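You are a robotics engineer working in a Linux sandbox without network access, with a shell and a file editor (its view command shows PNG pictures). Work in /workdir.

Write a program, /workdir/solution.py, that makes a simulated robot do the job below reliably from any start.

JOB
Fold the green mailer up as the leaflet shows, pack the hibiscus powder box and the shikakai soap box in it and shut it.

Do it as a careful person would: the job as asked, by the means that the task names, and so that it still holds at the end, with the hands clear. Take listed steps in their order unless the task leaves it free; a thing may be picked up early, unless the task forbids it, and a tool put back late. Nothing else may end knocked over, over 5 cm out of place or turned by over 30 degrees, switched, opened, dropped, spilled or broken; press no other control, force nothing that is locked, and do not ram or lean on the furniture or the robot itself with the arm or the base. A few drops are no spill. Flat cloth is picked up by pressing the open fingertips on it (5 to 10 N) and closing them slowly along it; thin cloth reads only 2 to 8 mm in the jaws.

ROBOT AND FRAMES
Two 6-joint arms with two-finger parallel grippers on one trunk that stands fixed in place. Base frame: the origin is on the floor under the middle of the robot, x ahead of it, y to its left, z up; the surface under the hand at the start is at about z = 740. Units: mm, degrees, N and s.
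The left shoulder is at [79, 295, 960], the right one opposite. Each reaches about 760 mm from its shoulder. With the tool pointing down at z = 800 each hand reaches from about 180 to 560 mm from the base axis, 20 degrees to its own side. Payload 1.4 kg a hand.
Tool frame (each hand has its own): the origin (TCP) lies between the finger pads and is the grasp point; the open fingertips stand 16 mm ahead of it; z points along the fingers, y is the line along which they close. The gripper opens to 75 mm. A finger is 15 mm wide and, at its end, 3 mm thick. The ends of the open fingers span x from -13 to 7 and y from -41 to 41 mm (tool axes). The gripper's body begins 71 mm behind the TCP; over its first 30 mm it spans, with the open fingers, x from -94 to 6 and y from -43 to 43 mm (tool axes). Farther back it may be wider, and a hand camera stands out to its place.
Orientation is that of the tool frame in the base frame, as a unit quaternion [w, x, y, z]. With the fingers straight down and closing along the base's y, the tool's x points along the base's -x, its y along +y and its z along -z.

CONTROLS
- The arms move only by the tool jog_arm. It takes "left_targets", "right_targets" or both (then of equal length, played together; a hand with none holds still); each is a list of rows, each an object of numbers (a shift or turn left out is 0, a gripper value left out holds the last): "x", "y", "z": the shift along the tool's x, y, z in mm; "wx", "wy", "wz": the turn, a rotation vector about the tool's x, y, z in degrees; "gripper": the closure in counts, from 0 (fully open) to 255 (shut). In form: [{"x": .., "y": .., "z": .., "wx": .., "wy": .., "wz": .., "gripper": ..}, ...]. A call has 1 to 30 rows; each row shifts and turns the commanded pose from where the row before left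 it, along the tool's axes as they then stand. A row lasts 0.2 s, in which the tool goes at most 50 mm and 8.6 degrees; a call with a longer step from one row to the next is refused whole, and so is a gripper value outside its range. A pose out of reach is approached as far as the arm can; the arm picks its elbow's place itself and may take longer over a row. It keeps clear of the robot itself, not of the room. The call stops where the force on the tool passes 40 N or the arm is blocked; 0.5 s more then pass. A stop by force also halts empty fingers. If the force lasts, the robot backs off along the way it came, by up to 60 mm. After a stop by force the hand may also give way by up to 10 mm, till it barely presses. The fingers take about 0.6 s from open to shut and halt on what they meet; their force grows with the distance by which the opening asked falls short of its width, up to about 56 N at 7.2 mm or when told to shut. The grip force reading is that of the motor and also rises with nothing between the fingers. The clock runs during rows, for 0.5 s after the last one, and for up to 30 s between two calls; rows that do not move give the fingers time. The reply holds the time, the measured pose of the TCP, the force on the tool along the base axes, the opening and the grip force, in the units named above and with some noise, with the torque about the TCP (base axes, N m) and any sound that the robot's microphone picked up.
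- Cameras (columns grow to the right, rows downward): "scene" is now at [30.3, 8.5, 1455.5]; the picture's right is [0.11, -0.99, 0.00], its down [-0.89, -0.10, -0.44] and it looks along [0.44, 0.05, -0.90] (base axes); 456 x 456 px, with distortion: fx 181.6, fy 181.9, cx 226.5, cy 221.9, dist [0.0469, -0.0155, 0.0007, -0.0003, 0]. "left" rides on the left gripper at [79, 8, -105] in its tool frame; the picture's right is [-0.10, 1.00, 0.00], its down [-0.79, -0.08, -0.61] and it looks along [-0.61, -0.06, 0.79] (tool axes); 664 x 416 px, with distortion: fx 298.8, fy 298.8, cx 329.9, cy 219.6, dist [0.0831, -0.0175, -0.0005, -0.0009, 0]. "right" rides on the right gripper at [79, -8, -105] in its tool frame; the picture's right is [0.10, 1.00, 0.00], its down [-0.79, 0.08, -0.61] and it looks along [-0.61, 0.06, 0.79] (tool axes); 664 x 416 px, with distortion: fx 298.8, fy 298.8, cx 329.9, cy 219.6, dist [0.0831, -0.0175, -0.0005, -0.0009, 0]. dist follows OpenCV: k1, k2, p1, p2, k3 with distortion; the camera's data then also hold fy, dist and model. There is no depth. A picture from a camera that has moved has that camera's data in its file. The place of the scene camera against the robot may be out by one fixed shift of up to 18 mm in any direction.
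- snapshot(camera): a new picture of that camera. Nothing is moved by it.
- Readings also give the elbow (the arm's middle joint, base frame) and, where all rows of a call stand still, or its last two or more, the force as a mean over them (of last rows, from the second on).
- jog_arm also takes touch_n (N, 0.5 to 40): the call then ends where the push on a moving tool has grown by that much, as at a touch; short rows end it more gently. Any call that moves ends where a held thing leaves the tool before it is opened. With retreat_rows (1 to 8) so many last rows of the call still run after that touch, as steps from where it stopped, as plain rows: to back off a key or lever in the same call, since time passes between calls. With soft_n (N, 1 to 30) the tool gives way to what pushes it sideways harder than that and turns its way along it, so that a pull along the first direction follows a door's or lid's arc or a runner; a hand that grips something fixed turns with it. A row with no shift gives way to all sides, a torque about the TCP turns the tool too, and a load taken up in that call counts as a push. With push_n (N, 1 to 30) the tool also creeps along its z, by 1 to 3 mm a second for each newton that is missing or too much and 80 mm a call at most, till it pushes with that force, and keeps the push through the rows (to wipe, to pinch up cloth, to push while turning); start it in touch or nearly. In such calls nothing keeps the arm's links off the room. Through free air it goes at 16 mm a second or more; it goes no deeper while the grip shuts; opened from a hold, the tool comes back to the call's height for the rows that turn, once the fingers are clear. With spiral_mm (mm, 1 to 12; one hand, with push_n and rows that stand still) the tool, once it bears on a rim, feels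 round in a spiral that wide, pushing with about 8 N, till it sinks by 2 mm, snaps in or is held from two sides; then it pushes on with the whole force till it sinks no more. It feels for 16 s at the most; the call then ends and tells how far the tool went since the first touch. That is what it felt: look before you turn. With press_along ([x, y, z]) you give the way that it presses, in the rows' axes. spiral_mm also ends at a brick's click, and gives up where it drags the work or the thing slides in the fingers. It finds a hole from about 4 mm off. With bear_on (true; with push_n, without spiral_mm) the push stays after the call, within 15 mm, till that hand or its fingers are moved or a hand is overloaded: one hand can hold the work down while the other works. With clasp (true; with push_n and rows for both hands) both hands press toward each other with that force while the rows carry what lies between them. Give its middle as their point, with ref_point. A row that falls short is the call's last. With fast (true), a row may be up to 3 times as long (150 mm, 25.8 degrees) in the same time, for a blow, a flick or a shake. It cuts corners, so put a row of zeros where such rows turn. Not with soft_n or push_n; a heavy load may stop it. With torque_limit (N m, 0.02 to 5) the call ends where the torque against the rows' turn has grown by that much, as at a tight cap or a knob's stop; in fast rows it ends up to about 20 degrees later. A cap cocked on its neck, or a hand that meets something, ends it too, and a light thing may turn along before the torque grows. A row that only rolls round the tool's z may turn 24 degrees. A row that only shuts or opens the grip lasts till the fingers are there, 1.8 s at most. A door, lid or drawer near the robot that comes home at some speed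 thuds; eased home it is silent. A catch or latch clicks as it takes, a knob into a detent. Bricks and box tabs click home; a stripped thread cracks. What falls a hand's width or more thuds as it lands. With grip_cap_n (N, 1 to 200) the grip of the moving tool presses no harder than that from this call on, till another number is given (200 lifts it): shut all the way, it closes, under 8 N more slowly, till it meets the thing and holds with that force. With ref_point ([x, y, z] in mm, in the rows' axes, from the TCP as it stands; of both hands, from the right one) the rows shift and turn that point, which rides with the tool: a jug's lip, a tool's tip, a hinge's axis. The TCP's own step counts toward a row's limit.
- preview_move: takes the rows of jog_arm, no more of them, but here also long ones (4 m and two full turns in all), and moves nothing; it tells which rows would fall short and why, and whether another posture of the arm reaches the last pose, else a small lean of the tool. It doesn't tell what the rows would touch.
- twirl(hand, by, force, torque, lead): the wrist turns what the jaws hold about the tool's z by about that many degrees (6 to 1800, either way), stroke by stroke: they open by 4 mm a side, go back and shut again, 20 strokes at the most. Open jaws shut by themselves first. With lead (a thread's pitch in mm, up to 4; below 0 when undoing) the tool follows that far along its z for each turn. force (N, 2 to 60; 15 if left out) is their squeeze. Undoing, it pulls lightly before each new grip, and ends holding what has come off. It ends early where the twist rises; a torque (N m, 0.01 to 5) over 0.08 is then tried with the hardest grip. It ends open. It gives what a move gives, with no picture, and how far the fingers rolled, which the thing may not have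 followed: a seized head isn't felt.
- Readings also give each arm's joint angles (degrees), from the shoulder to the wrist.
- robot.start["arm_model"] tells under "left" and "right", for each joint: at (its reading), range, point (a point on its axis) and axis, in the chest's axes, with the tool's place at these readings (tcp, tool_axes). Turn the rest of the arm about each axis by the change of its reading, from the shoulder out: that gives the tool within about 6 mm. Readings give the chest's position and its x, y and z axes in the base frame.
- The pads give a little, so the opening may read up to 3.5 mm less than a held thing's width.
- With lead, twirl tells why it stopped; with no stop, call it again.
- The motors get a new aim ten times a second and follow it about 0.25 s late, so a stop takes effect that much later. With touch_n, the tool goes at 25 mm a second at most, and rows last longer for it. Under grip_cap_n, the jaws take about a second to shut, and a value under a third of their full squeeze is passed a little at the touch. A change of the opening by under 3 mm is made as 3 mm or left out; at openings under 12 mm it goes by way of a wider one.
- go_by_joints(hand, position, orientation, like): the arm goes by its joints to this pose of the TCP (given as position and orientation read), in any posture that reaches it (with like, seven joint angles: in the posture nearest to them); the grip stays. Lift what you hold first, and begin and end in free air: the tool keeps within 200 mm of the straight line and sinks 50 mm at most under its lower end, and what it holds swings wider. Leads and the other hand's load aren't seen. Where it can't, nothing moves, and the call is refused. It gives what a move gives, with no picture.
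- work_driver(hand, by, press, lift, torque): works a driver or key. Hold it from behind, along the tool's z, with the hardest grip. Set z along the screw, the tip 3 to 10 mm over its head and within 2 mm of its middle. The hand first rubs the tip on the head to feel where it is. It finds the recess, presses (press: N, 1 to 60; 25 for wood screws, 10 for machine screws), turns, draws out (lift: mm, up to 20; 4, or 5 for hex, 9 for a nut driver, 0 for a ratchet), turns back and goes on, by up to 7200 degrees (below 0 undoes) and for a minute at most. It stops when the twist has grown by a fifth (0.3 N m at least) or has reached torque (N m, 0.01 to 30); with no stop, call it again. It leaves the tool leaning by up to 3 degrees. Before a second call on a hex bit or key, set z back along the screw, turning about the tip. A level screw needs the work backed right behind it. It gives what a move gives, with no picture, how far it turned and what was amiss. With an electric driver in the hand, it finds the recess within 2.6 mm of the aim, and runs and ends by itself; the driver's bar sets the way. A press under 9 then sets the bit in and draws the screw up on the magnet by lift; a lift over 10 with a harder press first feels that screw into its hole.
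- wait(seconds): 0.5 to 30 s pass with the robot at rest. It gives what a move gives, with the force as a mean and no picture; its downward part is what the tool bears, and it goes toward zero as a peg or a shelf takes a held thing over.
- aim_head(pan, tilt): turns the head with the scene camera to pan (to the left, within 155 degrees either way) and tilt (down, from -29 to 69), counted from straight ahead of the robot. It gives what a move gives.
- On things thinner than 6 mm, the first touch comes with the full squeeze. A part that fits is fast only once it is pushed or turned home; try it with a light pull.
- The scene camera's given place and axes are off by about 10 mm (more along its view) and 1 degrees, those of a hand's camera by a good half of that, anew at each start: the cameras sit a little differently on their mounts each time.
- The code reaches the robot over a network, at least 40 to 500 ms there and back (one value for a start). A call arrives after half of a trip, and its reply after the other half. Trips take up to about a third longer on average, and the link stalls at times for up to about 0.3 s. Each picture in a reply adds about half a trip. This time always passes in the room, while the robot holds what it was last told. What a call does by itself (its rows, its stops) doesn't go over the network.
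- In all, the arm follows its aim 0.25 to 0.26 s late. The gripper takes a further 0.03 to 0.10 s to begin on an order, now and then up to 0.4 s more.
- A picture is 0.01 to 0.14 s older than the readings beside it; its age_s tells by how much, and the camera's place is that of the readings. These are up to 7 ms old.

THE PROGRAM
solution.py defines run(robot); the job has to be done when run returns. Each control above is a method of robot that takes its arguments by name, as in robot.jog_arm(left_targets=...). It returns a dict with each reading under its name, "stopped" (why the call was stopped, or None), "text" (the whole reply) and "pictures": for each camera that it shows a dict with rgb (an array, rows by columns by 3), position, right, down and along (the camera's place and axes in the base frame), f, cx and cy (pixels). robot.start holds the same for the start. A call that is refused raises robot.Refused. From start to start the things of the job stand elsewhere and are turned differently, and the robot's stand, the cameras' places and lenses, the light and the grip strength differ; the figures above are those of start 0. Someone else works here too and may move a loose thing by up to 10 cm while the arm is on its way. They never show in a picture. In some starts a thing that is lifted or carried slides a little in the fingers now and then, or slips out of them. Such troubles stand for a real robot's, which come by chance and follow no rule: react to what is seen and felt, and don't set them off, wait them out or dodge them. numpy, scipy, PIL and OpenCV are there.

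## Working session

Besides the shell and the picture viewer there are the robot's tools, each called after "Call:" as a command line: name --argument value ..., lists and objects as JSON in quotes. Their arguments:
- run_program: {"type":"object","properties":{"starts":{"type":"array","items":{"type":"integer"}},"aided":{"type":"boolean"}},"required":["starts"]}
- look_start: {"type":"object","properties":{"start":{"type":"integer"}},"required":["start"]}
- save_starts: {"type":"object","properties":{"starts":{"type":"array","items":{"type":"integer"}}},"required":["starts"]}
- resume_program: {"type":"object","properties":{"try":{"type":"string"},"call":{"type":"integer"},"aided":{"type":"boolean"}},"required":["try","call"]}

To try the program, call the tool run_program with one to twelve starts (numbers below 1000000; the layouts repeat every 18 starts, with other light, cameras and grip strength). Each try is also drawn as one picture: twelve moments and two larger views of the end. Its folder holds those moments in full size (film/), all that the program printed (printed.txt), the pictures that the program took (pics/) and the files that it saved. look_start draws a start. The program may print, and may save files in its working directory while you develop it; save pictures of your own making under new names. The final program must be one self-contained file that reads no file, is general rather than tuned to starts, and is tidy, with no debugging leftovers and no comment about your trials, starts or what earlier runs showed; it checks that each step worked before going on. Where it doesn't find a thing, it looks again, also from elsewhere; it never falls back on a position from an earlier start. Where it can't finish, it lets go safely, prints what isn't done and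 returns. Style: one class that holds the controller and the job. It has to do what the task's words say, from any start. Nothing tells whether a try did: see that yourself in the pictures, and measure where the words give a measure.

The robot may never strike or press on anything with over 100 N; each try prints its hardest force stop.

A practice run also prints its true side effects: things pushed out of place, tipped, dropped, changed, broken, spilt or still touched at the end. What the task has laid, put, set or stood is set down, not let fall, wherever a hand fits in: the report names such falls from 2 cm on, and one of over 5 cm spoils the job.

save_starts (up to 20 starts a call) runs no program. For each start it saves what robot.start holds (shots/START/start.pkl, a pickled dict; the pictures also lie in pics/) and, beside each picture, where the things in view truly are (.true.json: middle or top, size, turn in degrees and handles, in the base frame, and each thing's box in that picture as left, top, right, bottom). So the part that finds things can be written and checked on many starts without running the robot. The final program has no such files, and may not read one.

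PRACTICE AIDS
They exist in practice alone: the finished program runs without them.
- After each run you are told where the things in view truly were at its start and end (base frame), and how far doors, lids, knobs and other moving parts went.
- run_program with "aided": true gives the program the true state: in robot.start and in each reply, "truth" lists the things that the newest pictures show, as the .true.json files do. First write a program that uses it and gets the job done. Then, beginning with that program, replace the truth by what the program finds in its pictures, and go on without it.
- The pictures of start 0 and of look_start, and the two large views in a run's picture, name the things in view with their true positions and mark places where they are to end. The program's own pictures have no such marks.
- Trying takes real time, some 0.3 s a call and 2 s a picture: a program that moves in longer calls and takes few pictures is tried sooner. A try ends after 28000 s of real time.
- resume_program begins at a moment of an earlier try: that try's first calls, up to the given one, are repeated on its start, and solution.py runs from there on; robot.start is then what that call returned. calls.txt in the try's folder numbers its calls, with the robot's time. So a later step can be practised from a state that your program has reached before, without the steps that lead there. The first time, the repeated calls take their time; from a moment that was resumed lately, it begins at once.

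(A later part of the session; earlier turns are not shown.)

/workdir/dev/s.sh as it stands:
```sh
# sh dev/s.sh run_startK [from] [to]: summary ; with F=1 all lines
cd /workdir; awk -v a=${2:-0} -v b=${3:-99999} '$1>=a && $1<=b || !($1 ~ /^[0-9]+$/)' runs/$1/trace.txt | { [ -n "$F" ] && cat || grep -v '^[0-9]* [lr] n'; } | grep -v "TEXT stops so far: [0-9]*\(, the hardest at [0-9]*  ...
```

Call:
run_program --starts '[13,0,2,11]' --aided true

```text
start 13: the program ran to its end; ended at 2089 s after 962 calls; force stops 0; side effects: none; picture: runs/081_start13/film.png
truly, at the start (base frame, mm): green mailer middle [409.0, -35.0, 741.0], turned -80.0 degrees; hibiscus powder box middle [502.0, 205.0, 749.0], turned 17.0 degrees; green mailer inside top [413.0, -35.0, 743.0], turned -80.0 degrees; shikakai soap box middle [372.0, 252.0, 749.0], turned -177.0 degrees; green mailer left inner wall middle [376.0, 156.0, 741.0], turned to 0.0 degrees (shut 90.0, open 0.0); green mailer left wall top middle [382.0, 122.0, 741.0], turned to 0.0 degrees (shut 90.0, open 0.0); green mailer left outer wall middle [388.0, 88.0, 741.0], turned to -0.0 degrees (shut 90.0, open 0.0); green mailer left front ear middle [304.0, 63.0, 741.0], turned to -0.0 degrees (shut 90.0, open 0.0); folded uniform shorts middle [378.0, -617.0, 763.0], turned -90.0 degrees; green mailer left back ear middle [475.0, 93.0, 741.0], turned to 0.0 degrees (shut 90.0, open 0.0); folded uniform shorts middle [366.0, -627.0, 747.0], turned -91.0 degrees; green mailer right inner wall middle [442.0, -227.0, 741.0], turned to 0.0 degrees (shut 90.0, open 0.0); green mailer left lid wing middle [563.0, 98.0, 741.0], turned to 0.0 degrees (shut 90.0, open 0.0); green mailer front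 wall middle [323.0, -50.0, 741.0], turned to 0.0 degrees (shut 90.0, open 0.0); green mailer right front ear middle [343.0, -163.0, 741.0], turned to -0.0 degrees (shut 90.0, open 0.0); green mailer right wall top middle [436.0, -193.0, 741.0], turned to 0.0 degrees (shut 90.0, open 0.0)
truly, at the end (base frame, mm): green mailer middle [526.0, -15.0, 741.0], turned -64.0 degrees; hibiscus powder box middle [546.0, -38.0, 752.0], turned 24.0 degrees; green mailer inside top [530.0, -13.0, 743.0], turned -64.0 degrees; shikakai soap box middle [299.0, 336.0, 749.0], turned 160.0 degrees; green mailer left lid wing middle [532.0, 105.0, 860.0], turned to 0.8 degrees (shut 90.0, open 0.0); green mailer left wall top middle [486.0, 66.0, 805.0], turned to 79.8 degrees (shut 90.0, open 0.0); green mailer left outer wall middle [485.0, 69.0, 773.0], turned to 89.6 degrees (shut 90.0, open 0.0); green mailer left inner wall middle [488.0, 62.0, 775.0], turned to 99.4 degrees (shut 90.0, open 0.0); green mailer front wall middle [475.0, -41.0, 773.0], turned to 89.2 degrees (shut 90.0, open 0.0); folded uniform shorts middle [378.0, -617.0, 763.0], turned -90.0 degrees; green mailer right wall top middle [567.0, -96.0, 805.0], turned to 77.8 degrees (shut 90.0, open 0.0); folded uniform shorts middle [366.0, -627.0, 747.0], turned -91.0 degrees; green mailer tuck flap middle [581.0, 12.0, 942.0], turned to 0.1 degrees (shut 90.0, open 0.0); green mailer right inner wall middle [565.0, -93.0, 775.0], turned to 101.4 degrees (shut 90.0, open 0.0); green mailer right outer wall middle [568.0, -99.0, 773.0], turned to 89.7 degrees (shut 90.0, open 0.0)
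truly, parts that move: green mailer left inner wall turns from 90 (shut) to 0 (open) degrees: 0 at the start, 0 to 106.6 on the way, 99.4 at the end; green mailer left wall top turns from 90 (shut) to 0 (open) degrees: 0 at the start, -2.7 to 99.3 on the way, 79.8 at the end; green mailer left outer wall turns from 90 (shut) to 0 (open) degrees: -0 at the start, -2.1 to 90.4 on the way, 89.6 at the end; green mailer left front ear turns from 90 (shut) to 0 (open) degrees: -0 at the start, -19.9 to 152.3 on the way, 89.5 at the end; green mailer left back ear turns from 90 (shut) to 0 (open) degrees: 0 at the start, -12.3 to 149.3 on the way, 89.5 at the end; green mailer right inner wall turns from 90 (shut) to 0 (open) degrees: 0 at the start, 0 to 114.5 on the way, 101.4 at the end; green mailer left lid wing turns from 90 (shut) to 0 (open) degrees: 0 at the start, 0 to 30.6 on the way, 0.8 at the end; green mailer front wall turns from 90 (shut) to 0 (open) degrees: 0 at the start, 0 to 145.1 on the way, 89.2 at the end
Not finished (the shikakai soap box cannot be gripped): the shikakai soap box is not packed; the right wing is not in; the left wing is not in; the lid is not shut

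start 0: the program ran to its end; ended at 2196 s after 817 calls; force stops 0; side effects: none; picture: runs/081_start0/film.png
truly, at the start (base frame, mm): green mailer middle [368.0, -146.0, 741.0], turned -59.0 degrees; hibiscus powder box middle [463.0, 191.0, 749.0], turned -136.0 degrees; green mailer inside top [371.0, -144.0, 743.0], turned -59.0 degrees; shikakai soap box middle [361.0, 300.0, 749.0], turned -36.0 degrees; green mailer left outer wall middle [304.0, -38.0, 741.0], turned to -0.0 degrees (shut 90.0, open 0.0); green mailer left front ear middle [235.0, -91.0, 741.0], turned to -0.0 degrees (shut 90.0, open 0.0); green mailer left wall top middle [286.0, -8.0, 741.0], turned to 0.0 degrees (shut 90.0, open 0.0); green mailer left back ear middle [384.0, -3.0, 741.0], turned to 0.0 degrees (shut 90.0, open 0.0); green mailer front wall middle [292.0, -190.0, 741.0], turned to 0.0 degrees (shut 90.0, open 0.0); green mailer left inner wall middle [269.0, 22.0, 741.0], turned to 0.0 degrees (shut 90.0, open 0.0); green mailer back wall middle [444.0, -101.0, 741.0], turned to -0.0 degrees (shut 90.0, open 0.0); green mailer left lid wing middle [465.0, 34.0, 741.0], turned to 0.0 degrees (shut 90.0, open 0.0); green mailer right outer wall middle [431.0, -253.0, 741.0], turned to -0.0 degrees (shut 90.0, open 0.0); green mailer lid middle [518.0, -57.0, 741.0], turned to -0.0 degrees (shut 90.0, open 0.0); green mailer right front ear middle [352.0, -289.0, 741.0], turned to -0.0 degrees (shut 90.0, open 0.0); green mailer right back ear middle [501.0, -201.0, 741.0], turned to 0.0 degrees (shut 90.0, open 0.0)
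truly, at the end (base frame, mm): green mailer middle [479.0, -49.0, 741.0], turned -71.0 degrees; green mailer right front ear middle [479.0, -145.0, 772.0], turned to 89.5 degrees (shut 90.0, open 0.0); green mailer right wall top middle [509.0, -134.0, 805.0], turned to 79.9 degrees (shut 90.0, open 0.0); green mailer front wall middle [425.0, -68.0, 773.0], turned to 89.4 degrees (shut 90.0, open 0.0); green mailer tuck flap middle [432.0, -65.0, 772.0], turned to 97.3 degrees (shut 90.0, open 0.0); green mailer left wall top middle [449.0, 36.0, 805.0], turned to 82.3 degrees (shut 90.0, open 0.0); green mailer right lid wing middle [506.0, -125.0, 779.0], turned to 92.4 degrees (shut 90.0, open 0.0); green mailer right outer wall middle [510.0, -137.0, 773.0], turned to 89.6 degrees (shut 90.0, open 0.0); green mailer right inner wall middle [507.0, -131.0, 775.0], turned to 99.4 degrees (shut 90.0, open 0.0); green mailer lid middle [479.0, -49.0, 802.0], turned to 91.2 degrees (shut 90.0, open 0.0); green mailer left front ear middle [419.0, 26.0, 772.0], turned to 89.5 degrees (shut 90.0, open 0.0); green mailer left outer wall middle [448.0, 39.0, 773.0], turned to 89.6 degrees (shut 90.0, open 0.0); green mailer left inner wall middle [450.0, 33.0, 774.0], turned to 97.0 degrees (shut 90.0, open 0.0); green mailer left lid wing middle [453.0, 27.0, 779.0], turned to 94.5 degrees (shut 90.0, open 0.0); folded uniform shorts middle [328.0, -617.0, 763.0], turned -90.0 degrees; folded uniform shorts middle [316.0, -627.0, 747.0], turned -91.0 degrees
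truly, parts that move: green mailer left outer wall turns from 90 (shut) to 0 (open) degrees: -0 at the start, -0.1 to 90.4 on the way, 89.6 at the end; green mailer left front ear turns from 90 (shut) to 0 (open) degrees: -0 at the start, -21.4 to 163.9 on the way, 89.5 at the end; green mailer left wall top turns from 90 (shut) to 0 (open) degrees: 0 at the start, -3.4 to 99.2 on the way, 82.3 at the end; green mailer left back ear turns from 90 (shut) to 0 (open) degrees: 0 at the start, -13 to 146.4 on the way, 89.5 at the end; green mailer front wall turns from 90 (shut) to 0 (open) degrees: 0 at the start, 0 to 145.7 on the way, 89.4 at the end; green mailer left inner wall turns from 90 (shut) to 0 (open) degrees: 0 at the start, 0 to 104.5 on the way, 97 at the end; green mailer back wall turns from 90 (shut) to 0 (open) degrees: -0 at the start, -0.1 to 92.4 on the way, 91.2 at the end; green mailer left lid wing turns from 90 (shut) to 0 (open) degrees: 0 at the start, -3.6 to 158 on the way, 94.5 at the end

start 2: the program ran to its end; ended at 2122 s after 830 calls; force stops 0; side effects: none; picture: runs/081_start2/film.png
truly, at the start (base frame, mm): green mailer middle [307.0, -15.0, 741.0], turned -108.0 degrees; hibiscus powder box middle [332.0, 310.0, 749.0], turned -19.0 degrees; green mailer inside top [311.0, -16.0, 743.0], turned -108.0 degrees; shikakai soap box middle [278.0, 211.0, 749.0], turned -140.0 degrees; green mailer front wall middle [224.0, 12.0, 741.0], turned to 0.0 degrees (shut 90.0, open 0.0); green mailer right outer wall middle [269.0, -134.0, 741.0], turned to -0.0 degrees (shut 90.0, open 0.0); green mailer right front ear middle [190.0, -97.0, 741.0], turned to -0.0 degrees (shut 90.0, open 0.0);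 green mailer left inner wall middle [367.0, 170.0, 741.0], turned to 0.0 degrees (shut 90.0, open 0.0); green mailer back wall middle [391.0, -42.0, 741.0], turned to -0.0 degrees (shut 90.0, open 0.0); green mailer right wall top middle [258.0, -167.0, 741.0], turned to 0.0 degrees (shut 90.0, open 0.0); green mailer right back ear middle [355.0, -151.0, 741.0], turned to 0.0 degrees (shut 90.0, open 0.0); green mailer left wall top middle [356.0, 138.0, 741.0], turned to 0.0 degrees (shut 90.0, open 0.0); green mailer right inner wall middle [248.0, -199.0, 741.0], turned to 0.0 degrees (shut 90.0, open 0.0); green mailer left front ear middle [260.0, 121.0, 741.0], turned to -0.0 degrees (shut 90.0, open 0.0); green mailer left outer wall middle [346.0, 104.0, 741.0], turned to -0.0 degrees (shut 90.0, open 0.0); green mailer left back ear middle [425.0, 68.0, 741.0], turned to 0.0 degrees (shut 90.0, open 0.0)
truly, at the end (base frame, mm): green mailer middle [491.0, -52.0, 741.0], turned -61.0 degrees; hibiscus powder box middle [509.0, -80.0, 752.0], turned 27.0 degrees; shikakai soap box middle [480.0, -22.0, 752.0], turned 27.0 degrees; green mailer tuck flap middle [453.0, -74.0, 838.0], turned to 103.9 degrees (shut 90.0, open 0.0); green mailer front wall middle [442.0, -80.0, 773.0], turned to 90.5 degrees (shut 90.0, open 0.0); green mailer right lid wing middle [529.0, -124.0, 815.0], turned to 92.1 degrees (shut 90.0, open 0.0); green mailer right wall top middle [535.0, -131.0, 805.0], turned to 79.2 degrees (shut 90.0, open 0.0); green mailer left wall top middle [447.0, 27.0, 805.0], turned to 81.3 degrees (shut 90.0, open 0.0); green mailer left lid wing middle [450.0, 17.0, 815.0], turned to 93.4 degrees (shut 90.0, open 0.0); green mailer lid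 middle [501.0, -47.0, 835.0], turned to 56.8 degrees (shut 90.0, open 0.0); green mailer right inner wall middle [533.0, -128.0, 775.0], turned to 100.0 degrees (shut 90.0, open 0.0); green mailer right outer wall middle [537.0, -134.0, 773.0], turned to 89.7 degrees (shut 90.0, open 0.0); green mailer left outer wall middle [446.0, 29.0, 773.0], turned to 89.6 degrees (shut 90.0, open 0.0); folded uniform shorts middle [328.0, -617.0, 763.0], turned -90.0 degrees; green mailer left inner wall middle [449.0, 23.0, 775.0], turned to 98.0 degrees (shut 90.0, open 0.0); folded uniform shorts middle [316.0, -627.0, 747.0], turned -91.0 degrees
truly, parts that move: green mailer front wall turns from 90 (shut) to 0 (open) degrees: 0 at the start, 0 to 145.6 on the way, 90.5 at the end; green mailer right outer wall turns from 90 (shut) to 0 (open) degrees: -0 at the start, -0.1 to 90.5 on the way, 89.7 at the end; green mailer right front ear turns from 90 (shut) to 0 (open) degrees: -0 at the start, -21.1 to 160.1 on the way, 89.5 at the end; green mailer left inner wall turns from 90 (shut) to 0 (open) degrees: 0 at the start, 0 to 107.3 on the way, 98 at the end; green mailer back wall turns from 90 (shut) to 0 (open) degrees: -0 at the start, -0.1 to 92.4 on the way, 89.9 at the end; green mailer right wall top turns from 90 (shut) to 0 (open) degrees: 0 at the start, -2.8 to 94 on the way, 79.2 at the end; green mailer right back ear turns from 90 (shut) to 0 (open) degrees: 0 at the start, -14.3 to 146.9 on the way, 89.5 at the end; green mailer left wall top turns from 90 (shut) to 0 (open) degrees: 0 at the start, -2.3 to 99.2 on the way, 81.3 at the end
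Not finished (the mailer cannot be reached): the lid is not shut

start 11: the program ran to its end; ended at 2033 s after 771 calls; force stops 0; side effects: none; picture: runs/081_start11/film.png
truly, at the start (base frame, mm): green mailer middle [461.0, -266.0, 741.0], turned 95.0 degrees; hibiscus powder box middle [598.0, 135.0, 749.0], turned -169.0 degrees; green mailer inside top [457.0, -267.0, 743.0], turned 95.0 degrees; shikakai soap box middle [588.0, -36.0, 749.0], turned -136.0 degrees; green mailer lid middle [287.0, -281.0, 741.0], turned to -0.0 degrees (shut 90.0, open 0.0); green mailer back wall middle [373.0, -274.0, 741.0], turned to -0.0 degrees (shut 90.0, open 0.0); green mailer right lid wing middle [278.0, -176.0, 741.0], turned to 0.0 degrees (shut 90.0, open 0.0); green mailer right back ear middle [365.0, -159.0, 741.0], turned to 0.0 degrees (shut 90.0, open 0.0); green mailer tuck flap middle [204.0, -287.0, 741.0], turned to 0.0 degrees (shut 90.0, open 0.0); green mailer left lid wing middle [295.0, -386.0, 741.0], turned to 0.0 degrees (shut 90.0, open 0.0); green mailer left back ear middle [384.0, -388.0, 741.0], turned to 0.0 degrees (shut 90.0, open 0.0); green mailer right outer wall middle [450.0, -142.0, 741.0], turned to -0.0 degrees (shut 90.0, open 0.0); green mailer right wall top middle [448.0, -107.0, 741.0], turned to 0.0 degrees (shut 90.0, open 0.0); green mailer right inner wall middle [445.0, -73.0, 741.0], turned to 0.0 degrees (shut 90.0, open 0.0); green mailer left outer wall middle [471.0, -391.0, 741.0], turned to -0.0 degrees (shut 90.0, open 0.0); green mailer front wall middle [548.0, -259.0, 741.0], turned to 0.0 degrees (shut 90.0, open 0.0)
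truly, at the end (base frame, mm): green mailer middle [533.0, 20.0, 741.0], turned -101.0 degrees; hibiscus powder box middle [671.0, 239.0, 749.0], turned -178.0 degrees; green mailer inside top [536.0, 19.0, 743.0], turned -101.0 degrees; shikakai soap box middle [642.0, -199.0, 749.0], turned -160.0 degrees; folded uniform shorts middle [43.0, -492.0, 763.0], turned -135.0 degrees; green mailer left front ear middle [517.0, 113.0, 773.0], turned to 94.0 degrees (shut 90.0, open 0.0); green mailer right wall top middle [515.0, -68.0, 806.0], turned to 73.8 degrees (shut 90.0, open 0.0); green mailer right front ear middle [483.0, -62.0, 773.0], turned to 89.5 degrees (shut 90.0, open 0.0); uniform shorts middle [263.0, -619.0, 767.0], its own corners (two of the hem, then the upper outer ends) [[290.0, -641.0, 746.0], [301.0, -648.0, 753.0], [232.0, -671.0, 745.0], [184.0, -564.0, 747.0]], the middle of its top edge [150.0, -647.0, 749.0], 34% lying open; green mailer right lid wing middle [581.0, -97.0, 859.0], turned to 1.3 degrees (shut 90.0, open 0.0); green mailer front wall middle [476.0, 31.0, 773.0], turned to 87.5 degrees (shut 90.0, open 0.0); green mailer right outer wall middle [514.0, -72.0, 773.0], turned to 89.7 degrees (shut 90.0, open 0.0); washing tray middle [253.0, -628.0, 762.0], turned -135.0 degrees; green mailer right inner wall middle [516.0, -65.0, 775.0], turned to 105.3 degrees (shut 90.0, open 0.0); green mailer left inner wall middle [570.0, 211.0, 742.0], turned to -0.1 degrees (shut 90.0, open 0.0); green mailer left wall top middle [564.0, 177.0, 742.0], turned to -0.1 degrees (shut 90.0, open 0.0)
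truly, parts that move: green mailer lid turns from 90 (shut) to 0 (open) degrees: -0 at the start, -0.6 to 9.5 on the way, 1 at the end; green mailer back wall turns from 90 (shut) to 0 (open) degrees: -0 at the start, -0.3 to 92.4 on the way, 82.8 at the end; green mailer right lid wing turns from 90 (shut) to 0 (open) degrees: 0 at the start, 0 to 5.6 on the way, 1.3 at the end; green mailer right back ear turns from 90 (shut) to 0 (open) degrees: 0 at the start, -12.4 to 146.9 on the way, 89.5 at the end; green mailer tuck flap turns from 90 (shut) to 0 (open) degrees: 0 at the start, 0 to 0.4 on the way, 0.1 at the end; green mailer left lid wing turns from 90 (shut) to 0 (open) degrees: 0 at the start, -1.1 to 30.2 on the way, 1.2 at the end; green mailer left back ear turns from 90 (shut) to 0 (open) degrees: 0 at the start, -12.4 to 139.7 on the way, 82.4 at the end; green mailer right outer wall turns from 90 (shut) to 0 (open) degrees: -0 at the start, -1 to 90.5 on the way, 89.7 at the end
Not finished (it did not hold): the right side is not locked; the left side is not locked; the hibiscus powder box is not packed; the shikakai soap box is not packed; the right wing is not in; the left wing is not in; the lid is not shut
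```

```bash
cd /workdir; sh dev/s.sh 081_start13 640; echo ------; sh dev/s.sh 081_start2 735
```

```text
640 LOOK 0.76 6s 532,-13,-63 mv-0.7,-6.5,-0.9 f=89 b=89 oR=90 tR=82/78 iR=98/101 beR=90 feR=90 oL=89 tL=82/80 iL=98 beL=90 feL=90
640 SAVE the shikakai soap box is not packed t1560 real1212
640 PREP shikakai soap  532,-13,-63 1 left leeway 13 0s
640 SAVE prepared t1560 real1212
643 BOX shik 304,340,-0 true 300,336,749,180,0
643 > park shikakai soap box
645 BOX shik 303,340,0 true 300,336,749,180,0
646 > pick left shikakai soap box 303,340,0
655 > put left shikakai soap box 300,340,0
663 BOX shik 299,339,-1 true 297,336,749,-180,0
663 > park shikakai soap box
665 BOX shik 300,340,0 true 297,336,749,-180,0
666 > pick left shikakai soap box 300,340,0
675 > put left shikakai soap box 300,340,0
687 BOX shik 303,341,0 true 299,336,749,180,0
687 > park shikakai soap box
689 BOX shik 302,340,-0 true 299,336,749,180,0
690 > pick left shikakai soap box 302,340,-0
700 > put left shikakai soap box 300,340,0
706 > recover
713 LOOK 0.71 5s 533,-13,-63 mv-1.0,-6.9,-0.6 f=88 b=89 oR=91 tR=82/78 iR=98/101 beR=90 feR=90 wR=4/1 oL=89 tL=82/80 iL=98 beL=90 feL=90
713 PREP shikakai soap  533,-13,-63 1 left leeway 13 0s
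713 SAVE prepared t1672 real1273
716 BOX shik 300,340,0 true 298,336,749,180,0
716 > park shikakai soap box
718 BOX shik 301,340,0 true 298,336,749,180,0
719 > pick left shikakai soap box 301,340,0
729 > put left shikakai soap box 300,340,0
736 BOX shik 299,339,-0 true 295,335,749,180,0
736 > park shikakai soap box
738 BOX shik 298,339,-1 true 295,335,749,180,0
739 > pick left shikakai soap box 298,339,-1
746 > put left shikakai soap box 300,340,0
753 BOX shik 301,340,-0 true 299,335,749,179,0
753 > park shikakai soap box
755 BOX shik 303,340,-1 true 299,335,749,179,0
756 > pick left shikakai soap box 303,340,-1
763 > put left shikakai soap box 300,340,-20
768 > recover
775 LOOK 0.79 5s 530,-14,-63 mv-0.6,-3.9,-1.0 f=89 b=89 oR=91 tR=82/78 iR=98/101 beR=90 feR=90 wR=4/1 oL=91 tL=82/80 iL=98 beL=90 feL=90
775 PREP shikakai soap  530,-14,-63 1 left leeway 14 0s
775 SAVE prepared t1776 real1325
778 BOX shik 300,341,-20 true 298,335,749,160,0
778 > park shikakai soap box
780 BOX shik 302,342,160 true 298,335,749,160,0
781 > pick left shikakai soap box 302,342,340
788 > put left shikakai soap box 300,340,0
794 BOX shik 302,342,-1 true 298,336,749,180,0
794 > park shikakai soap box
796 BOX shik 301,340,-0 true 298,336,749,180,0
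797 > pick left shikakai soap box 301,340,-0
804 > put left shikakai soap box 300,340,-20
810 BOX shik 300,342,160 true 298,337,749,160,0
810 > park shikakai soap box
812 BOX shik 299,342,-20 true 298,337,749,160,0
813 > pick left shikakai soap box 299,342,-20
822 > put left shikakai soap box 300,340,-20
827 > recover
834 LOOK 0.81 6s 530,-13,-63 mv0.2,-5.0,-0.9 f=89 b=89 oR=87/90 tR=82/78 iR=98/101 beR=90 feR=90 wR=5/1 oL=91 tL=82/80 iL=98 beL=90 feL=90
834 PREP shikakai soap  530,-13,-63 1 left leeway 14 0s
834 SAVE prepared t1874 real1374
837 BOX shik 302,341,161 true 299,336,749,160,0
837 > park shikakai soap box
839 BOX shik 300,340,160 true 299,336,749,160,0
840 > pick left shikakai soap box 300,340,340
848 > put left shikakai soap box 300,340,0
854 BOX shik 300,339,-1 true 297,335,749,180,0
854 > park shikakai soap box
856 BOX shik 300,339,-0 true 297,335,749,180,0
857 > pick left shikakai soap box 300,339,-0
867 > put left shikakai soap box 300,340,-20
873 BOX shik 300,339,160 true 297,336,749,160,0
873 > park shikakai soap box
879 BOX shik 300,340,-20 true 297,336,749,160,0
880 > pick left shikakai soap box 300,340,-20
887 > put left shikakai soap box 300,340,0
892 > recover
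899 LOOK 0.70 6s 533,-13,-63 mv-1.7,-6.7,-0.9 f=89 b=89 oR=90 tR=82/78 iR=98/101 beR=90 feR=90 wR=3 oL=90 tL=82/80 iL=98 beL=90 feL=90
899 PREP shikakai soap  533,-13,-63 1 left leeway 13 0s
899 SAVE prepared t1980 real1425
902 BOX shik 301,341,0 true 298,336,749,180,0
902 > park shikakai soap box
904 BOX shik 300,341,-0 true 298,336,749,180,0
905 > pick left shikakai soap box 300,341,-0
912 > put left shikakai soap box 300,340,-20
918 BOX shik 301,341,-20 true 297,336,749,160,0
918 > park shikakai soap box
920 BOX shik 300,341,160 true 297,336,749,160,0
921 > pick left shikakai soap box 300,341,340
930 > put left shikakai soap box 300,340,-20
936 BOX shik 300,342,-20 true 296,338,749,160,0
936 > park shikakai soap box
938 BOX shik 299,341,160 true 296,338,749,160,0
939 > pick left shikakai soap box 299,341,340
946 > put left shikakai soap box 300,340,-20
951 > recover
958 LOOK 0.84 6s 531,-12,-63 mv0.2,-5.5,-0.5 f=89 b=89 oR=89 tR=82/78 iR=98/101 beR=90 feR=90 oL=91 tL=82/80 iL=98 beL=90 feL=90
958 > recover
962 END real1476
------
745 LOOK 0.82 7s 448,-75,-68 mv1.8,-4.1,0.3 f=92/89 b=89 tuck=43/45 oR=91 tR=82/79 iR=98 beR=90 feR=90 wR=94 oL=91 tL=82 iL=98 beL=90 feL=90 wL=93
745 > squeeze_flap tuck
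774 LOOK 0.77 6s 465,-74,-73 mv-0.4,-2.9,0.2 f=89 b=92 lid=58 tuck=112/105 oR=89 tR=82/79 iR=98 beR=90 feR=90 wR=92 oL=91 tL=82 iL=98 beL=90 feL=90 wL=93
774 PREP lid is not shu 465,-74,-73 -1 left leeway 13 0s
774 SAVE prepared t1987 real1545
775 > hold_front
783 SETBACK the card is not in the jaws
783 > recover
793 LOOK 0.75 7s 483,-62,-67 mv1.8,-3.8,0.3 f=91 b=92 lid=55/57 tuck=107/104 oR=87/90 tR=82/79 iR=98 beR=90 feR=90 wR=93 [L] wL=93
793 PREP lid is not shu 483,-62,-67 -1 left leeway 11 0s
793 SAVE prepared t2026 real1565
794 > hold_front
802 SETBACK the card is not in the jaws
802 > recover
810 LOOK 0.77 6s 496,-52,-61 mv2.1,-4.3,0.1 f=90 b=92/90 lid=55 tuck=109/104 oR=91 tR=82/79 iR=98 beR=90 feR=90 wR=93 [L] wL=93
810 COURSE 496,-52,-61 -> 480,-40,-68 cost 0 togo 8
810 > carry
810 > drag
810 > recover
818 LOOK 0.77 5s 494,-52,-61 mv-1.7,-2.8,-0.2 f=92 b=91 lid=57 tuck=105 oR=89 tR=82/79 iR=98 beR=90 feR=90 wR=94/92 [L] wL=93
818 COURSE 494,-52,-61 -> 500,-60,-75 cost 0 togo 11
818 > carry
818 > drag
818 > recover
826 LOOK 0.79 5s 495,-54,-61 mv-3.5,-2.8,-0.1 f=91 b=91 lid=55 tuck=105 oR=90 tR=82/79 iR=98 beR=90 feR=90 wR=94/92 [L] wL=92
826 > recover
830 END real1632
```

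```bash
cd /workdir; sh dev/s.sh 081_start11 330
```

```text
339 LOOK 0.87 9s 399,-40,-83 mv2.6,2.8,0.6 f=89 b=81 feR=-9 feL=-9
339 > push_ear back
349 > push_ear front
364 LOOK 0.92 6s 399,-40,-82 mv1.5,3.1,0.5 f=87 b=70 beR=87 feR=94 feL=-9
364 SAVE the left ears are not in t832 real566
364 COURSE 399,-40,-82 -> 420,-40,-90 cost 0 togo 9
364 > carry
379 LOOK 0.89 8s 421,-39,-90 mv2.0,3.9,-0.1 f=87 b=70 beR=87 feR=95 feL=-9
379 PREP left ears are  421,-39,-90 -1 left leeway 14 23s
379 SAVE prepared t862 real589
380 > hold_front
394 LOOK 0.88 13s 424,-39,-90 mv-1.2,3.5,0.2 f=89 b=71 beR=87 feR=97 feL=-8
394 > push_ear back
404 > push_ear front
420 LOOK 0.94 6s 423,-40,-90 mv0.4,3.0,0.1 f=87 b=71 beR=87 feR=95 beL=84 feL=95
420 SAVE the right side is not locked t992 real690
420 COURSE 423,-40,-90 -> 500,20,-105 cost 87 togo 120
420 > carry
433 LOOK 0.93 5s 501,21,-105 mv0.2,2.8,0.1 f=87 b=70 beR=87 feR=93 beL=84 feL=95
433 PREP right side is  501,21,-105 1 right leeway 12 19s
433 SAVE prepared t1022 real708
434 > hold_front
445 LOOK 0.92 13s 502,21,-105 mv1.3,3.3,-0.1 f=89 b=71 beR=87 feR=94 beL=83 feL=95
445 > nudge_back
450 > pry innerR
468 LOOK 0.87 10s 503,22,-105 mv2.1,3.1,0.0 f=89 b=85 iR=11 beR=87 feR=94 beL=79/83 feL=94
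468 > crease_side
468 > take_edge innerR
484 LOOK 0.92 13s 504,21,-105 mv1.0,2.7,-0.1 f=89 b=84 oR=39 iR=12 beR=87 feR=94 beL=82 feL=95
484 > roll_side
490 > seat_side
527 LOOK 0.90 10s 512,18,-104 mv-0.3,2.7,0.4 f=87 b=82 oR=50 tR=52/47 iR=64/66 beR=90/86 feR=90 beL=83 feL=94
527 PREP right side is  512,18,-104 1 right leeway 14 0s
527 SAVE prepared t1296 real949
527 > hold_front
540 LOOK 0.88 8s 513,19,-104 mv0.5,2.8,0.4 f=88 b=81 oR=51 tR=51/47 iR=65 beR=90/86 feR=89 beL=82 feL=94
540 > nudge_back
545 > roll_side
551 > seat_side
586 LOOK 0.88 7s 516,18,-104 mv-1.2,2.0,-0.1 f=87 b=82 oR=50 tR=52/47 iR=63/66 beR=86 feR=89 beL=83 feL=94
586 PREP right side is  516,18,-104 1 right leeway 14 0s
586 SAVE prepared t1472 real1082
587 > hold_front
600 LOOK 0.89 11s 517,20,-104 mv0.7,3.5,-0.2 f=89 b=82 oR=50 tR=49 iR=65 beR=84/86 feR=89 beL=81 feL=95
600 > nudge_back
605 > roll_side
610 > seat_side
645 LOOK 0.90 8s 518,21,-103 mv-1.0,3.0,0.3 f=87 b=82 oR=51 tR=52/47 iR=63/67 beR=85 feR=90 beL=83 feL=94
645 PREP right side is  518,21,-103 1 right leeway 14 0s
645 SAVE prepared t1650 real1242
646 > hold_front
659 LOOK 0.84 12s 520,20,-103 mv0.7,2.9,0.2 f=88 b=82 oR=48/52 tR=52/47 iR=64/67 beR=83/86 feR=90 beL=82 feL=95
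659 > nudge_back
664 > roll_side
670 > seat_side
705 LOOK 0.85 7s 524,20,-102 mv-1.8,2.0,0.3 f=88 b=83 oR=90 tR=82/69 iR=98/109 beR=90 feR=90 beL=82 feL=93
705 PREP right side is  524,20,-102 1 right leeway 14 0s
705 SAVE prepared t1831 real1414
706 > hold_front
719 LOOK 0.81 10s 528,19,-102 mv-0.3,3.1,-0.1 f=88 b=83 oR=51 tR=50/46 iR=64/68 beR=90/86 feR=90 beL=82 feL=94
719 > nudge_back
724 > roll_side
731 > seat_side
767 LOOK 0.90 8s 529,20,-101 mv-0.3,3.8,0.3 f=87 b=84 oR=90 tR=82/74 iR=98/105 beR=90 feR=90 beL=82 feL=95
767 > recover
771 END real1575
```

```bash
cd /workdir; F=1 sh dev/s.sh 081_start11 484 527; echo; F=1 sh dev/s.sh 081_start11 724 767;  echo -----; F=1 sh dev/s.sh 081_start2 745 774; echo ----;  F=1 sh dev/s.sh 081_start0 780 817
```

```text
484 LOOK 0.92 13s 504,21,-105 mv1.0,2.7,-0.1 f=89 b=84 oR=39 iR=12 beR=87 feR=94 beL=82 feL=95
484 > roll_side
485 r n16 g216,3,101 e1,-0,3 F-0,-0,1 op19.9/0 mv1.0,2.7,-0.1   
486 r n2 g191,3,61 e3,-1,3 F3,-2,4 op19.9/0 mv1.0,2.7,-0.1   
487 r n1 g191,3,61 e1,-1,-1 F1,-1,1 op19.9/0 mv1.0,2.7,-0.1   
488 r n1 g191,3,61 e-0,1,0 F1,-0,1 op19.9/0 mv1.0,2.7,-0.1   
489 r n23 g48,3,63 e-3,-2,-6 F4,-2,2 op75.0/0 mv1.0,2.7,-0.1 beR=91 oR=90 tR=69 iR=38  
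490 r n15 g65,3,27 e1,2,1 F-1,1,3 op30.0/0 mv0.0,2.4,0.9 beR=89 oR=89 tR=90 iR=63 feR=90  
490 > seat_side
491 r n8 g91,3,26 e-1,3,4 F1,0,1 op8.4/58 mv-0.3,3.4,0.9 tR=69 iR=111  
492 r n10 g91,3,26 e-1,3,4 F1,-0,3 op8.6/34 mv-0.3,3.4,0.9   
493 r n22 g91,3,30 e-0,1,-3 F1,0,12 op8.6/34 mv-0.3,3.4,0.9   
494 r n13 g91,3,30 e1,-1,-4 F0,0,19 op8.6/34 mv-0.3,3.4,0.9   
495 r n8 g91,3,30 e3,-2,-6 F0,-1,20 op8.6/34 mv-0.3,3.4,0.9   
496 r n6 g91,3,30 e3,-4,-7 F-1,-0,24 op8.6/35 mv-0.3,3.4,0.9 oR=90  
497 r n6 g91,3,30 e5,-5,-12 F-0,-2,25 op8.6/35 mv-0.3,3.4,0.9   
498 r n25 g91,3,22 e-1,3,8 F1,-0,4 op8.6/34 mv-0.3,3.4,0.9   
499 r n10 g91,3,26 e-0,3,4 F0,-2,3 op8.6/28 mv-0.3,3.4,0.9   
500 r n22 g91,3,30 e-1,0,-2 F-2,3,11 op8.6/28 mv-0.3,3.4,0.9   
501 r n13 g91,3,30 e1,-1,-4 F-1,0,18 op8.6/28 mv-0.3,3.4,0.9   
502 r n8 g91,3,30 e2,-3,-6 F1,0,21 op8.6/28 mv-0.3,3.4,0.9   
503 r n6 g91,3,30 e3,-3,-8 F1,-2,24 op8.8/28 mv-0.3,3.4,0.9   
504 r n6 g91,3,30 e4,-4,-10 F-1,1,27 op8.8/28 mv-0.3,3.4,0.9   
505 r n25 g91,3,24 e-0,3,6 F0,-0,3 op8.6/28 mv-0.3,3.4,0.9   
506 r n10 g91,3,26 e-1,3,5 F1,-1,3 op8.6/40 mv-1.2,3.1,0.9   
507 r n21 g91,3,31 e-0,1,-2 F-1,2,11 op8.6/40 mv-1.2,3.1,0.9   
508 r n13 g91,3,31 e1,-1,-4 F-1,1,17 op8.6/40 mv-1.2,3.1,0.9   
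509 r n8 g91,3,31 e3,-3,-7 F1,-0,22 op8.6/41 mv-1.2,3.1,0.9   
510 r n6 g91,3,31 e3,-4,-7 F-1,0,24 op8.6/41 mv-1.2,3.1,0.9   
511 r n6 g91,3,31 e4,-4,-11 F-1,-1,25 op8.6/41 mv-1.2,3.1,0.9   
512 r n25 g91,3,24 e-1,3,6 F4,-2,2 op8.4/41 mv-1.2,3.1,0.9   
513 r n10 g91,3,26 e-1,3,5 F0,1,2 op8.6/34 mv-1.2,3.1,0.9   
514 r n21 g91,3,31 e-1,0,-2 F1,-1,11 op8.6/34 mv-1.2,3.1,0.9   
515 r n13 g91,3,31 e0,-1,-4 F-0,1,19 op8.6/34 mv-1.2,3.1,0.9   
516 r n8 g91,3,31 e3,-3,-7 F-1,1,21 op8.6/34 mv-1.2,3.1,0.9   
517 r n6 g91,3,31 e3,-4,-7 F-2,1,23 op8.6/34 mv-1.2,3.1,0.9   
518 r n6 g91,3,31 e4,-5,-12 F0,-1,25 op8.6/34 mv-1.2,3.1,0.9   
519 r n25 g91,3,23 e-1,3,8 F-3,3,2 op8.6/33 mv-1.2,3.1,0.9   
520 r n6 g91,3,110 e-1,-0,-5 F4,-3,-0 op25.6/0 mv-1.2,3.1,0.9 beR=86 oR=52 tR=47 iR=66  
521 l n13 g-42,-57,113 e-2,-2,-7 F1,-3,-2 op30.2/0 mv-0.4,11.6,0.9 b=81 wL=1  
522 r n11 fly 254,-299,1011 e6 mv-0.4,11.6,0.9   
523 l n14 fly 417,62,993 e3 mv-0.4,11.6,0.9   
525 l n8 fly 253,293,1010 e4 mv-0.4,11.6,0.9   
526 r n13 fly 362,-66,962 e6 mv-0.4,11.6,0.9   
527 LOOK 0.90 10s 512,18,-104 mv-0.3,2.7,0.4 f=87 b=82 oR=50 tR=52/47 iR=64/66 beR=90/86 feR=90 beL=83 feL=94
527 PREP right side is  512,18,-104 1 right leeway 14 0s
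527 SAVE prepared t1296 real949
527 > hold_front

724 r n4 g190,103,144 e-2,-5,-2 F-1,-0,-2 op0.0/44 mv-0.3,3.1,-0.1   
724 > roll_side
725 r n7 g164,3,66 e3,-6,3 F1,-1,0 op55.0/0 mv-0.3,3.1,-0.1   
726 r n2 g139,3,26 e4,-5,2 F1,-2,2 op55.0/0 mv-0.3,3.1,-0.1   
727 r n1 g139,3,26 e1,2,2 F1,-0,0 op55.0/0 mv-0.3,3.1,-0.1   
728 r n1 g139,3,26 e-0,0,-1 F-0,1,0 op55.0/0 mv-0.3,3.1,-0.1   
729 r n1 g139,3,26 e-1,-0,-0 F-0,2,-2 op55.0/0 mv-0.3,3.1,-0.1   
730 r n17 g95,3,49 e-2,-2,-4 F5,-2,0 op55.2/1 mv-0.3,3.1,-0.1 beR=90 oR=90  
731 r n21 g65,3,27 e4,-6,-12 F-1,-0,1 op30.7/0 mv-1.3,2.9,-0.1 oR=89 tR=69 iR=93  
731 > seat_side
732 r n8 g91,3,26 e-1,-4,-9 F-0,0,-0 op8.4/58 mv-1.5,3.8,0.9 oR=90 tR=66 iR=114  
733 r n10 g91,3,26 e-1,-2,1 F-0,-1,2 op8.6/39 mv-2.4,3.6,0.9 tR=72 iR=109  
734 r n24 g91,3,27 e-1,-5,-3 F0,-0,12 op8.6/39 mv-2.4,3.6,0.9   
735 r n14 g91,3,27 e0,-6,-5 F1,-3,19 op8.6/40 mv-2.4,3.6,0.9   
736 r n9 g91,3,27 e2,-9,-8 F0,-1,22 op8.6/40 mv-2.4,3.6,0.9   
737 r n7 g91,3,27 e2,-9,-8 F-0,-1,25 op8.6/40 mv-2.4,3.6,0.9   
738 r n7 g91,3,27 e3,-11,-14 F-1,-1,26 op8.6/40 mv-2.4,3.6,0.9   
739 r n27 g91,3,17 e-1,-1,9 F-3,2,5 op8.6/39 mv-2.4,3.6,0.9   
740 r n10 g91,3,26 e-2,-0,2 F1,-1,3 op8.6/39 mv-2.6,4.6,0.9   
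741 r n24 g91,3,28 e-1,-2,-3 F1,-1,12 op8.6/39 mv-2.6,4.6,0.9   
742 r n14 g91,3,28 e-0,-4,-5 F2,-3,19 op8.6/38 mv-2.6,4.6,0.9   
743 r n9 g91,3,28 e1,-6,-7 F-0,-1,22 op8.6/39 mv-2.6,4.6,0.9 tR=73 iR=107  
744 r n7 g91,3,28 e2,-7,-8 F1,-1,24 op8.6/39 mv-2.6,4.6,0.9   
745 r n7 g91,3,28 e3,-8,-13 F-1,1,26 op8.6/39 mv-2.6,4.6,0.9   
746 r n27 g91,3,19 e-2,-0,8 F1,-1,5 op8.6/38 mv-2.6,4.6,0.9   
747 r n10 g91,3,26 e-3,1,3 F0,1,3 op8.6/38 mv-2.6,4.6,0.9   
748 r n23 g91,3,29 e-2,-1,-3 F1,1,12 op8.6/37 mv-2.6,4.6,0.9   
749 r n14 g91,3,29 e-1,-3,-4 F0,1,18 op8.6/38 mv-2.6,4.6,0.9   
750 r n9 g91,3,29 e1,-5,-7 F1,-1,21 op8.6/38 mv-2.6,4.6,0.9   
751 r n7 g91,3,29 e1,-5,-8 F2,-1,24 op8.8/38 mv-2.6,4.6,0.9   
752 r n7 g91,3,29 e3,-7,-13 F1,-1,26 op8.8/38 mv-2.6,4.6,0.9   
753 r n27 g91,3,20 e-2,1,8 F5,-6,4 op8.6/37 mv-2.6,4.6,0.9   
754 r n10 g91,3,26 e-3,2,4 F2,-2,3 op8.6/39 mv-2.6,4.6,0.9   
755 r n23 g91,3,30 e-2,0,-2 F-0,2,13 op8.6/38 mv-2.6,4.6,0.9   
756 r n14 g91,3,30 e-1,-2,-5 F1,-1,19 op8.6/38 mv-2.6,4.6,0.9   
757 r n9 g91,3,30 e1,-4,-7 F1,-1,22 op8.6/39 mv-2.6,4.6,0.9   
758 r n7 g91,3,30 e2,-5,-8 F-0,0,24 op8.6/39 mv-2.6,4.6,0.9   
759 r n7 g91,3,30 e2,-6,-12 F-2,1,26 op8.8/39 mv-2.6,4.6,0.9   
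760 r n27 g91,3,22 e-3,1,8 F0,0,4 op8.6/38 mv-2.6,4.6,0.9   
761 r n6 g91,3,110 e-3,-1,-8 F2,-2,-3 op25.6/0 mv-2.6,4.6,0.9   
762 l n13 g-42,-57,117 e2,-1,-5 F-0,2,-2 op30.4/0 mv-1.7,4.8,0.9 iR=105  
763 r n11 fly 252,-294,1016 e6 mv-1.7,4.8,0.9   
764 l n14 fly 480,100,978 e4 mv-1.7,4.8,0.9   
766 r n9 fly 404,5,1001 e6 mv-1.7,4.8,0.9   
767 LOOK 0.90 8s 529,20,-101 mv-0.3,3.8,0.3 f=87 b=84 oR=90 tR=82/74 iR=98/105 beR=90 feR=90 beL=82 feL=95
767 > recover
-----
745 LOOK 0.82 7s 448,-75,-68 mv1.8,-4.1,0.3 f=92/89 b=89 tuck=43/45 oR=91 tR=82/79 iR=98 beR=90 feR=90 wR=94 oL=91 tL=82 iL=98 beL=90 feL=90 wL=93
745 > squeeze_flap tuck
746 l n12 g20,53,256 e-1,-2,1 F3,-4,-2 op40.0/0 mv1.8,-4.1,0.3   
747 l n1 g20,52,227 e-1,-1,-8 F-5,3,2 op40.0/0 mv1.8,-4.1,0.3   
748 l n1 g20,52,227 e-1,-1,-2 F-4,3,2 op40.0/0 mv1.8,-4.1,0.3   
749 l n1 g20,52,227 e-0,1,0 F1,0,-1 op40.0/0 mv1.8,-4.1,0.3   
750 l n1 g20,52,227 e-1,1,2 F-1,0,1 op40.0/0 mv1.8,-4.1,0.3   
751 l n19 g20,44,180 e10,-7,-2 F3,-2,4 op54.0/1 mv1.8,-4.1,0.3 b=91 lid=10 tuck=74  
752 l n7 g20,43,154 e8,-11,1 F-1,-0,4 op39.2/1 mv1.8,-4.1,0.3 lid=4 tuck=119  
753 l n6 g20,50,142 e7,-8,8 F3,-3,4 op22.7/2 mv1.8,-4.1,0.3 tuck=142  
754 l n8 g20,59,138 e5,-5,13 F4,-2,2 op5.3/40 mv1.8,-4.1,0.3 lid=0 tuck=172  
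755 r n11 g-42,-57,115 e1,-1,-5 F-2,1,-1 op30.2/0 mv1.4,-3.2,0.3   
756 r n17 fly 250,-295,1005 e5 mv1.4,-3.2,0.3   
757 l n24 g20,-10,96 e2,-3,-2 F2,-1,6 op5.3/40 mv-4.1,7.5,1.3 lid=68  
759 r n17 g-45,13,150 e-1,-5,-1 F-0,-1,0 op0.0/42 mv-4.1,7.5,1.3   
760 r n2 g-45,-6,108 e-1,-3,-7 F-0,2,0 op0.0/42 mv-4.1,7.5,1.3   
761 r n1 g-45,-6,108 e-1,-2,-3 F0,0,-1 op0.0/42 mv-4.1,7.5,1.3   
762 r n1 g-45,-6,108 e-0,1,1 F1,-2,-1 op0.0/42 mv-4.1,7.5,1.3   
763 r n1 g-45,-6,108 e0,1,2 F-1,2,0 op0.0/42 mv-4.1,7.5,1.3   
764 r n7 g-45,-12,95 e-0,-1,4 F-1,4,3 op0.0/42 mv-4.1,7.5,1.3   
765 l n23 g55,-36,141 e2,0,3 F0,-1,-0 op26.2/0 mv-5.1,12.5,5.3 tuck=104  
766 r n20 g-45,-18,62 e-1,1,3 F-1,-1,12 op0.0/43 mv-5.1,12.5,5.3 lid=92 tuck=98  
769 r n33 g-45,-17,79 e2,0,3 F0,-1,-0 op0.0/42 mv-5.1,12.5,5.3 lid=82  
770 r n2 g-45,-6,137 e2,-0,1 F-0,-1,-2 op0.0/42 mv-5.1,12.5,5.3 lid=60 tuck=105  
771 l n5 fly 423,51,975 e7 mv-5.1,12.5,5.3   
773 r n12 fly 407,-99,890 e4 mv-5.1,12.5,5.3   
774 LOOK 0.77 6s 465,-74,-73 mv-0.4,-2.9,0.2 f=89 b=92 lid=58 tuck=112/105 oR=89 tR=82/79 iR=98 beR=90 feR=90 wR=92 oL=91 tL=82 iL=98 beL=90 feL=90 wL=93
774 PREP lid is not shu 465,-74,-73 -1 left leeway 13 0s
774 SAVE prepared t1987 real1545
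----
780 l n9 fly 507,30,1027 e3 mv5.3,3.2,-0.5   
782 l n15 fly 362,-70,986 e2 mv5.3,3.2,-0.5   
783 LOOK 0.67 11s 466,-56,-68 mv4.2,2.2,-0.8 f=91 b=89 tuck=43 oR=90 tR=82/80 iR=98 beR=90 feR=90 wR=94 [L] wL=94
783 > squeeze_flap tuck
784 l n14 g20,53,256 e1,-2,4 F2,-1,-1 op40.0/0 mv4.2,2.2,-0.8   
785 l n1 g20,53,227 e0,-2,-5 F-4,3,2 op40.0/0 mv4.2,2.2,-0.8   
786 l n1 g20,53,227 e-0,0,4 F5,-4,-2 op40.0/0 mv4.2,2.2,-0.8   
787 l n1 g20,53,227 e0,1,2 F-1,0,2 op40.0/0 mv4.2,2.2,-0.8   
788 l n1 g20,53,227 e0,1,-0 F-1,1,1 op40.0/0 mv4.2,2.2,-0.8   
789 l n18 g20,44,180 e8,-7,-3 F1,-2,6 op54.1/0 mv4.2,2.2,-0.8 b=91 lid=13 tuck=69  
790 l n7 g20,43,154 e6,-11,19 F3,1,12 op39.3/1 mv4.2,2.2,-0.8 lid=11 tuck=82  
791 l n6 g20,50,142 e4,-10,7 F2,-1,4 op24.6/0 mv4.2,2.2,-0.8 lid=4 tuck=141  
792 l n8 g20,59,138 e2,-5,12 F4,-3,2 op5.3/56 mv4.2,2.2,-0.8 lid=0 tuck=172  
793 r n11 g-42,-57,114 e1,0,-6 F-1,2,-0 op30.4/0 mv3.9,3.2,0.2   
794 r n16 fly 253,-295,1011 e3 mv3.9,3.2,0.2   
795 l n24 g20,-10,96 e-2,-5,-4 F1,-2,6 op5.3/56 mv-1.2,13.0,0.2 lid=68  
797 r n18 g-45,13,150 e-2,-1,0 F-1,-1,0 op0.0/41 mv-1.2,13.0,0.2   
798 r n2 g-45,-6,108 e-2,-2,-4 F-1,4,1 op0.0/40 mv-1.2,13.0,0.2   
799 r n1 g-45,-6,108 e-1,-1,-2 F0,-0,-0 op0.0/40 mv-1.2,13.0,0.2   
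800 r n1 g-45,-6,108 e-1,1,1 F0,-1,-1 op0.0/40 mv-1.2,13.0,0.2   
801 r n1 g-45,-6,108 e-1,1,1 F-1,0,0 op0.0/40 mv-1.2,13.0,0.2   
802 r n7 g-45,-12,95 e1,0,2 F-0,1,3 op0.0/40 mv-1.2,13.0,0.2 tR=82  
803 l n23 g55,-35,142 e2,1,-1 F0,-0,-1 op26.5/0 mv1.2,15.0,3.2 tuck=104  
804 r n21 g-45,-18,62 e-0,1,2 F-1,1,12 op0.0/40 mv1.2,15.0,3.2 lid=92 tuck=97  
807 r n37 g-45,-17,79 e3,-0,-1 F-0,1,-0 op0.0/40 mv1.2,15.0,3.2   
808 r n2 g-45,-6,137 e1,2,-2 F2,-4,-2 op0.0/40 mv1.2,15.0,3.2   
809 r n16 fly 253,-294,1010 e3 mv1.2,15.0,3.2   
810 l n25 fly 456,-24,906 e3 mv1.2,15.0,3.2   
812 r n6 fly 428,-146,960 e4 mv1.2,15.0,3.2   
813 LOOK 0.67 10s 477,-54,-71 mv3.9,3.2,-0.2 f=89 b=92 lid=91 tuck=98 oR=89 tR=82/80 iR=98 beR=90 feR=90 wR=94 oL=89 tL=82 iL=98 beL=90 feL=90 wL=94
813 > recover
814 l n10 fly 252,293,1009 e3 mv3.9,3.2,-0.2   
815 r n6 fly 253,-294,1009 e4 mv3.9,3.2,-0.2   
817 END real1678
```

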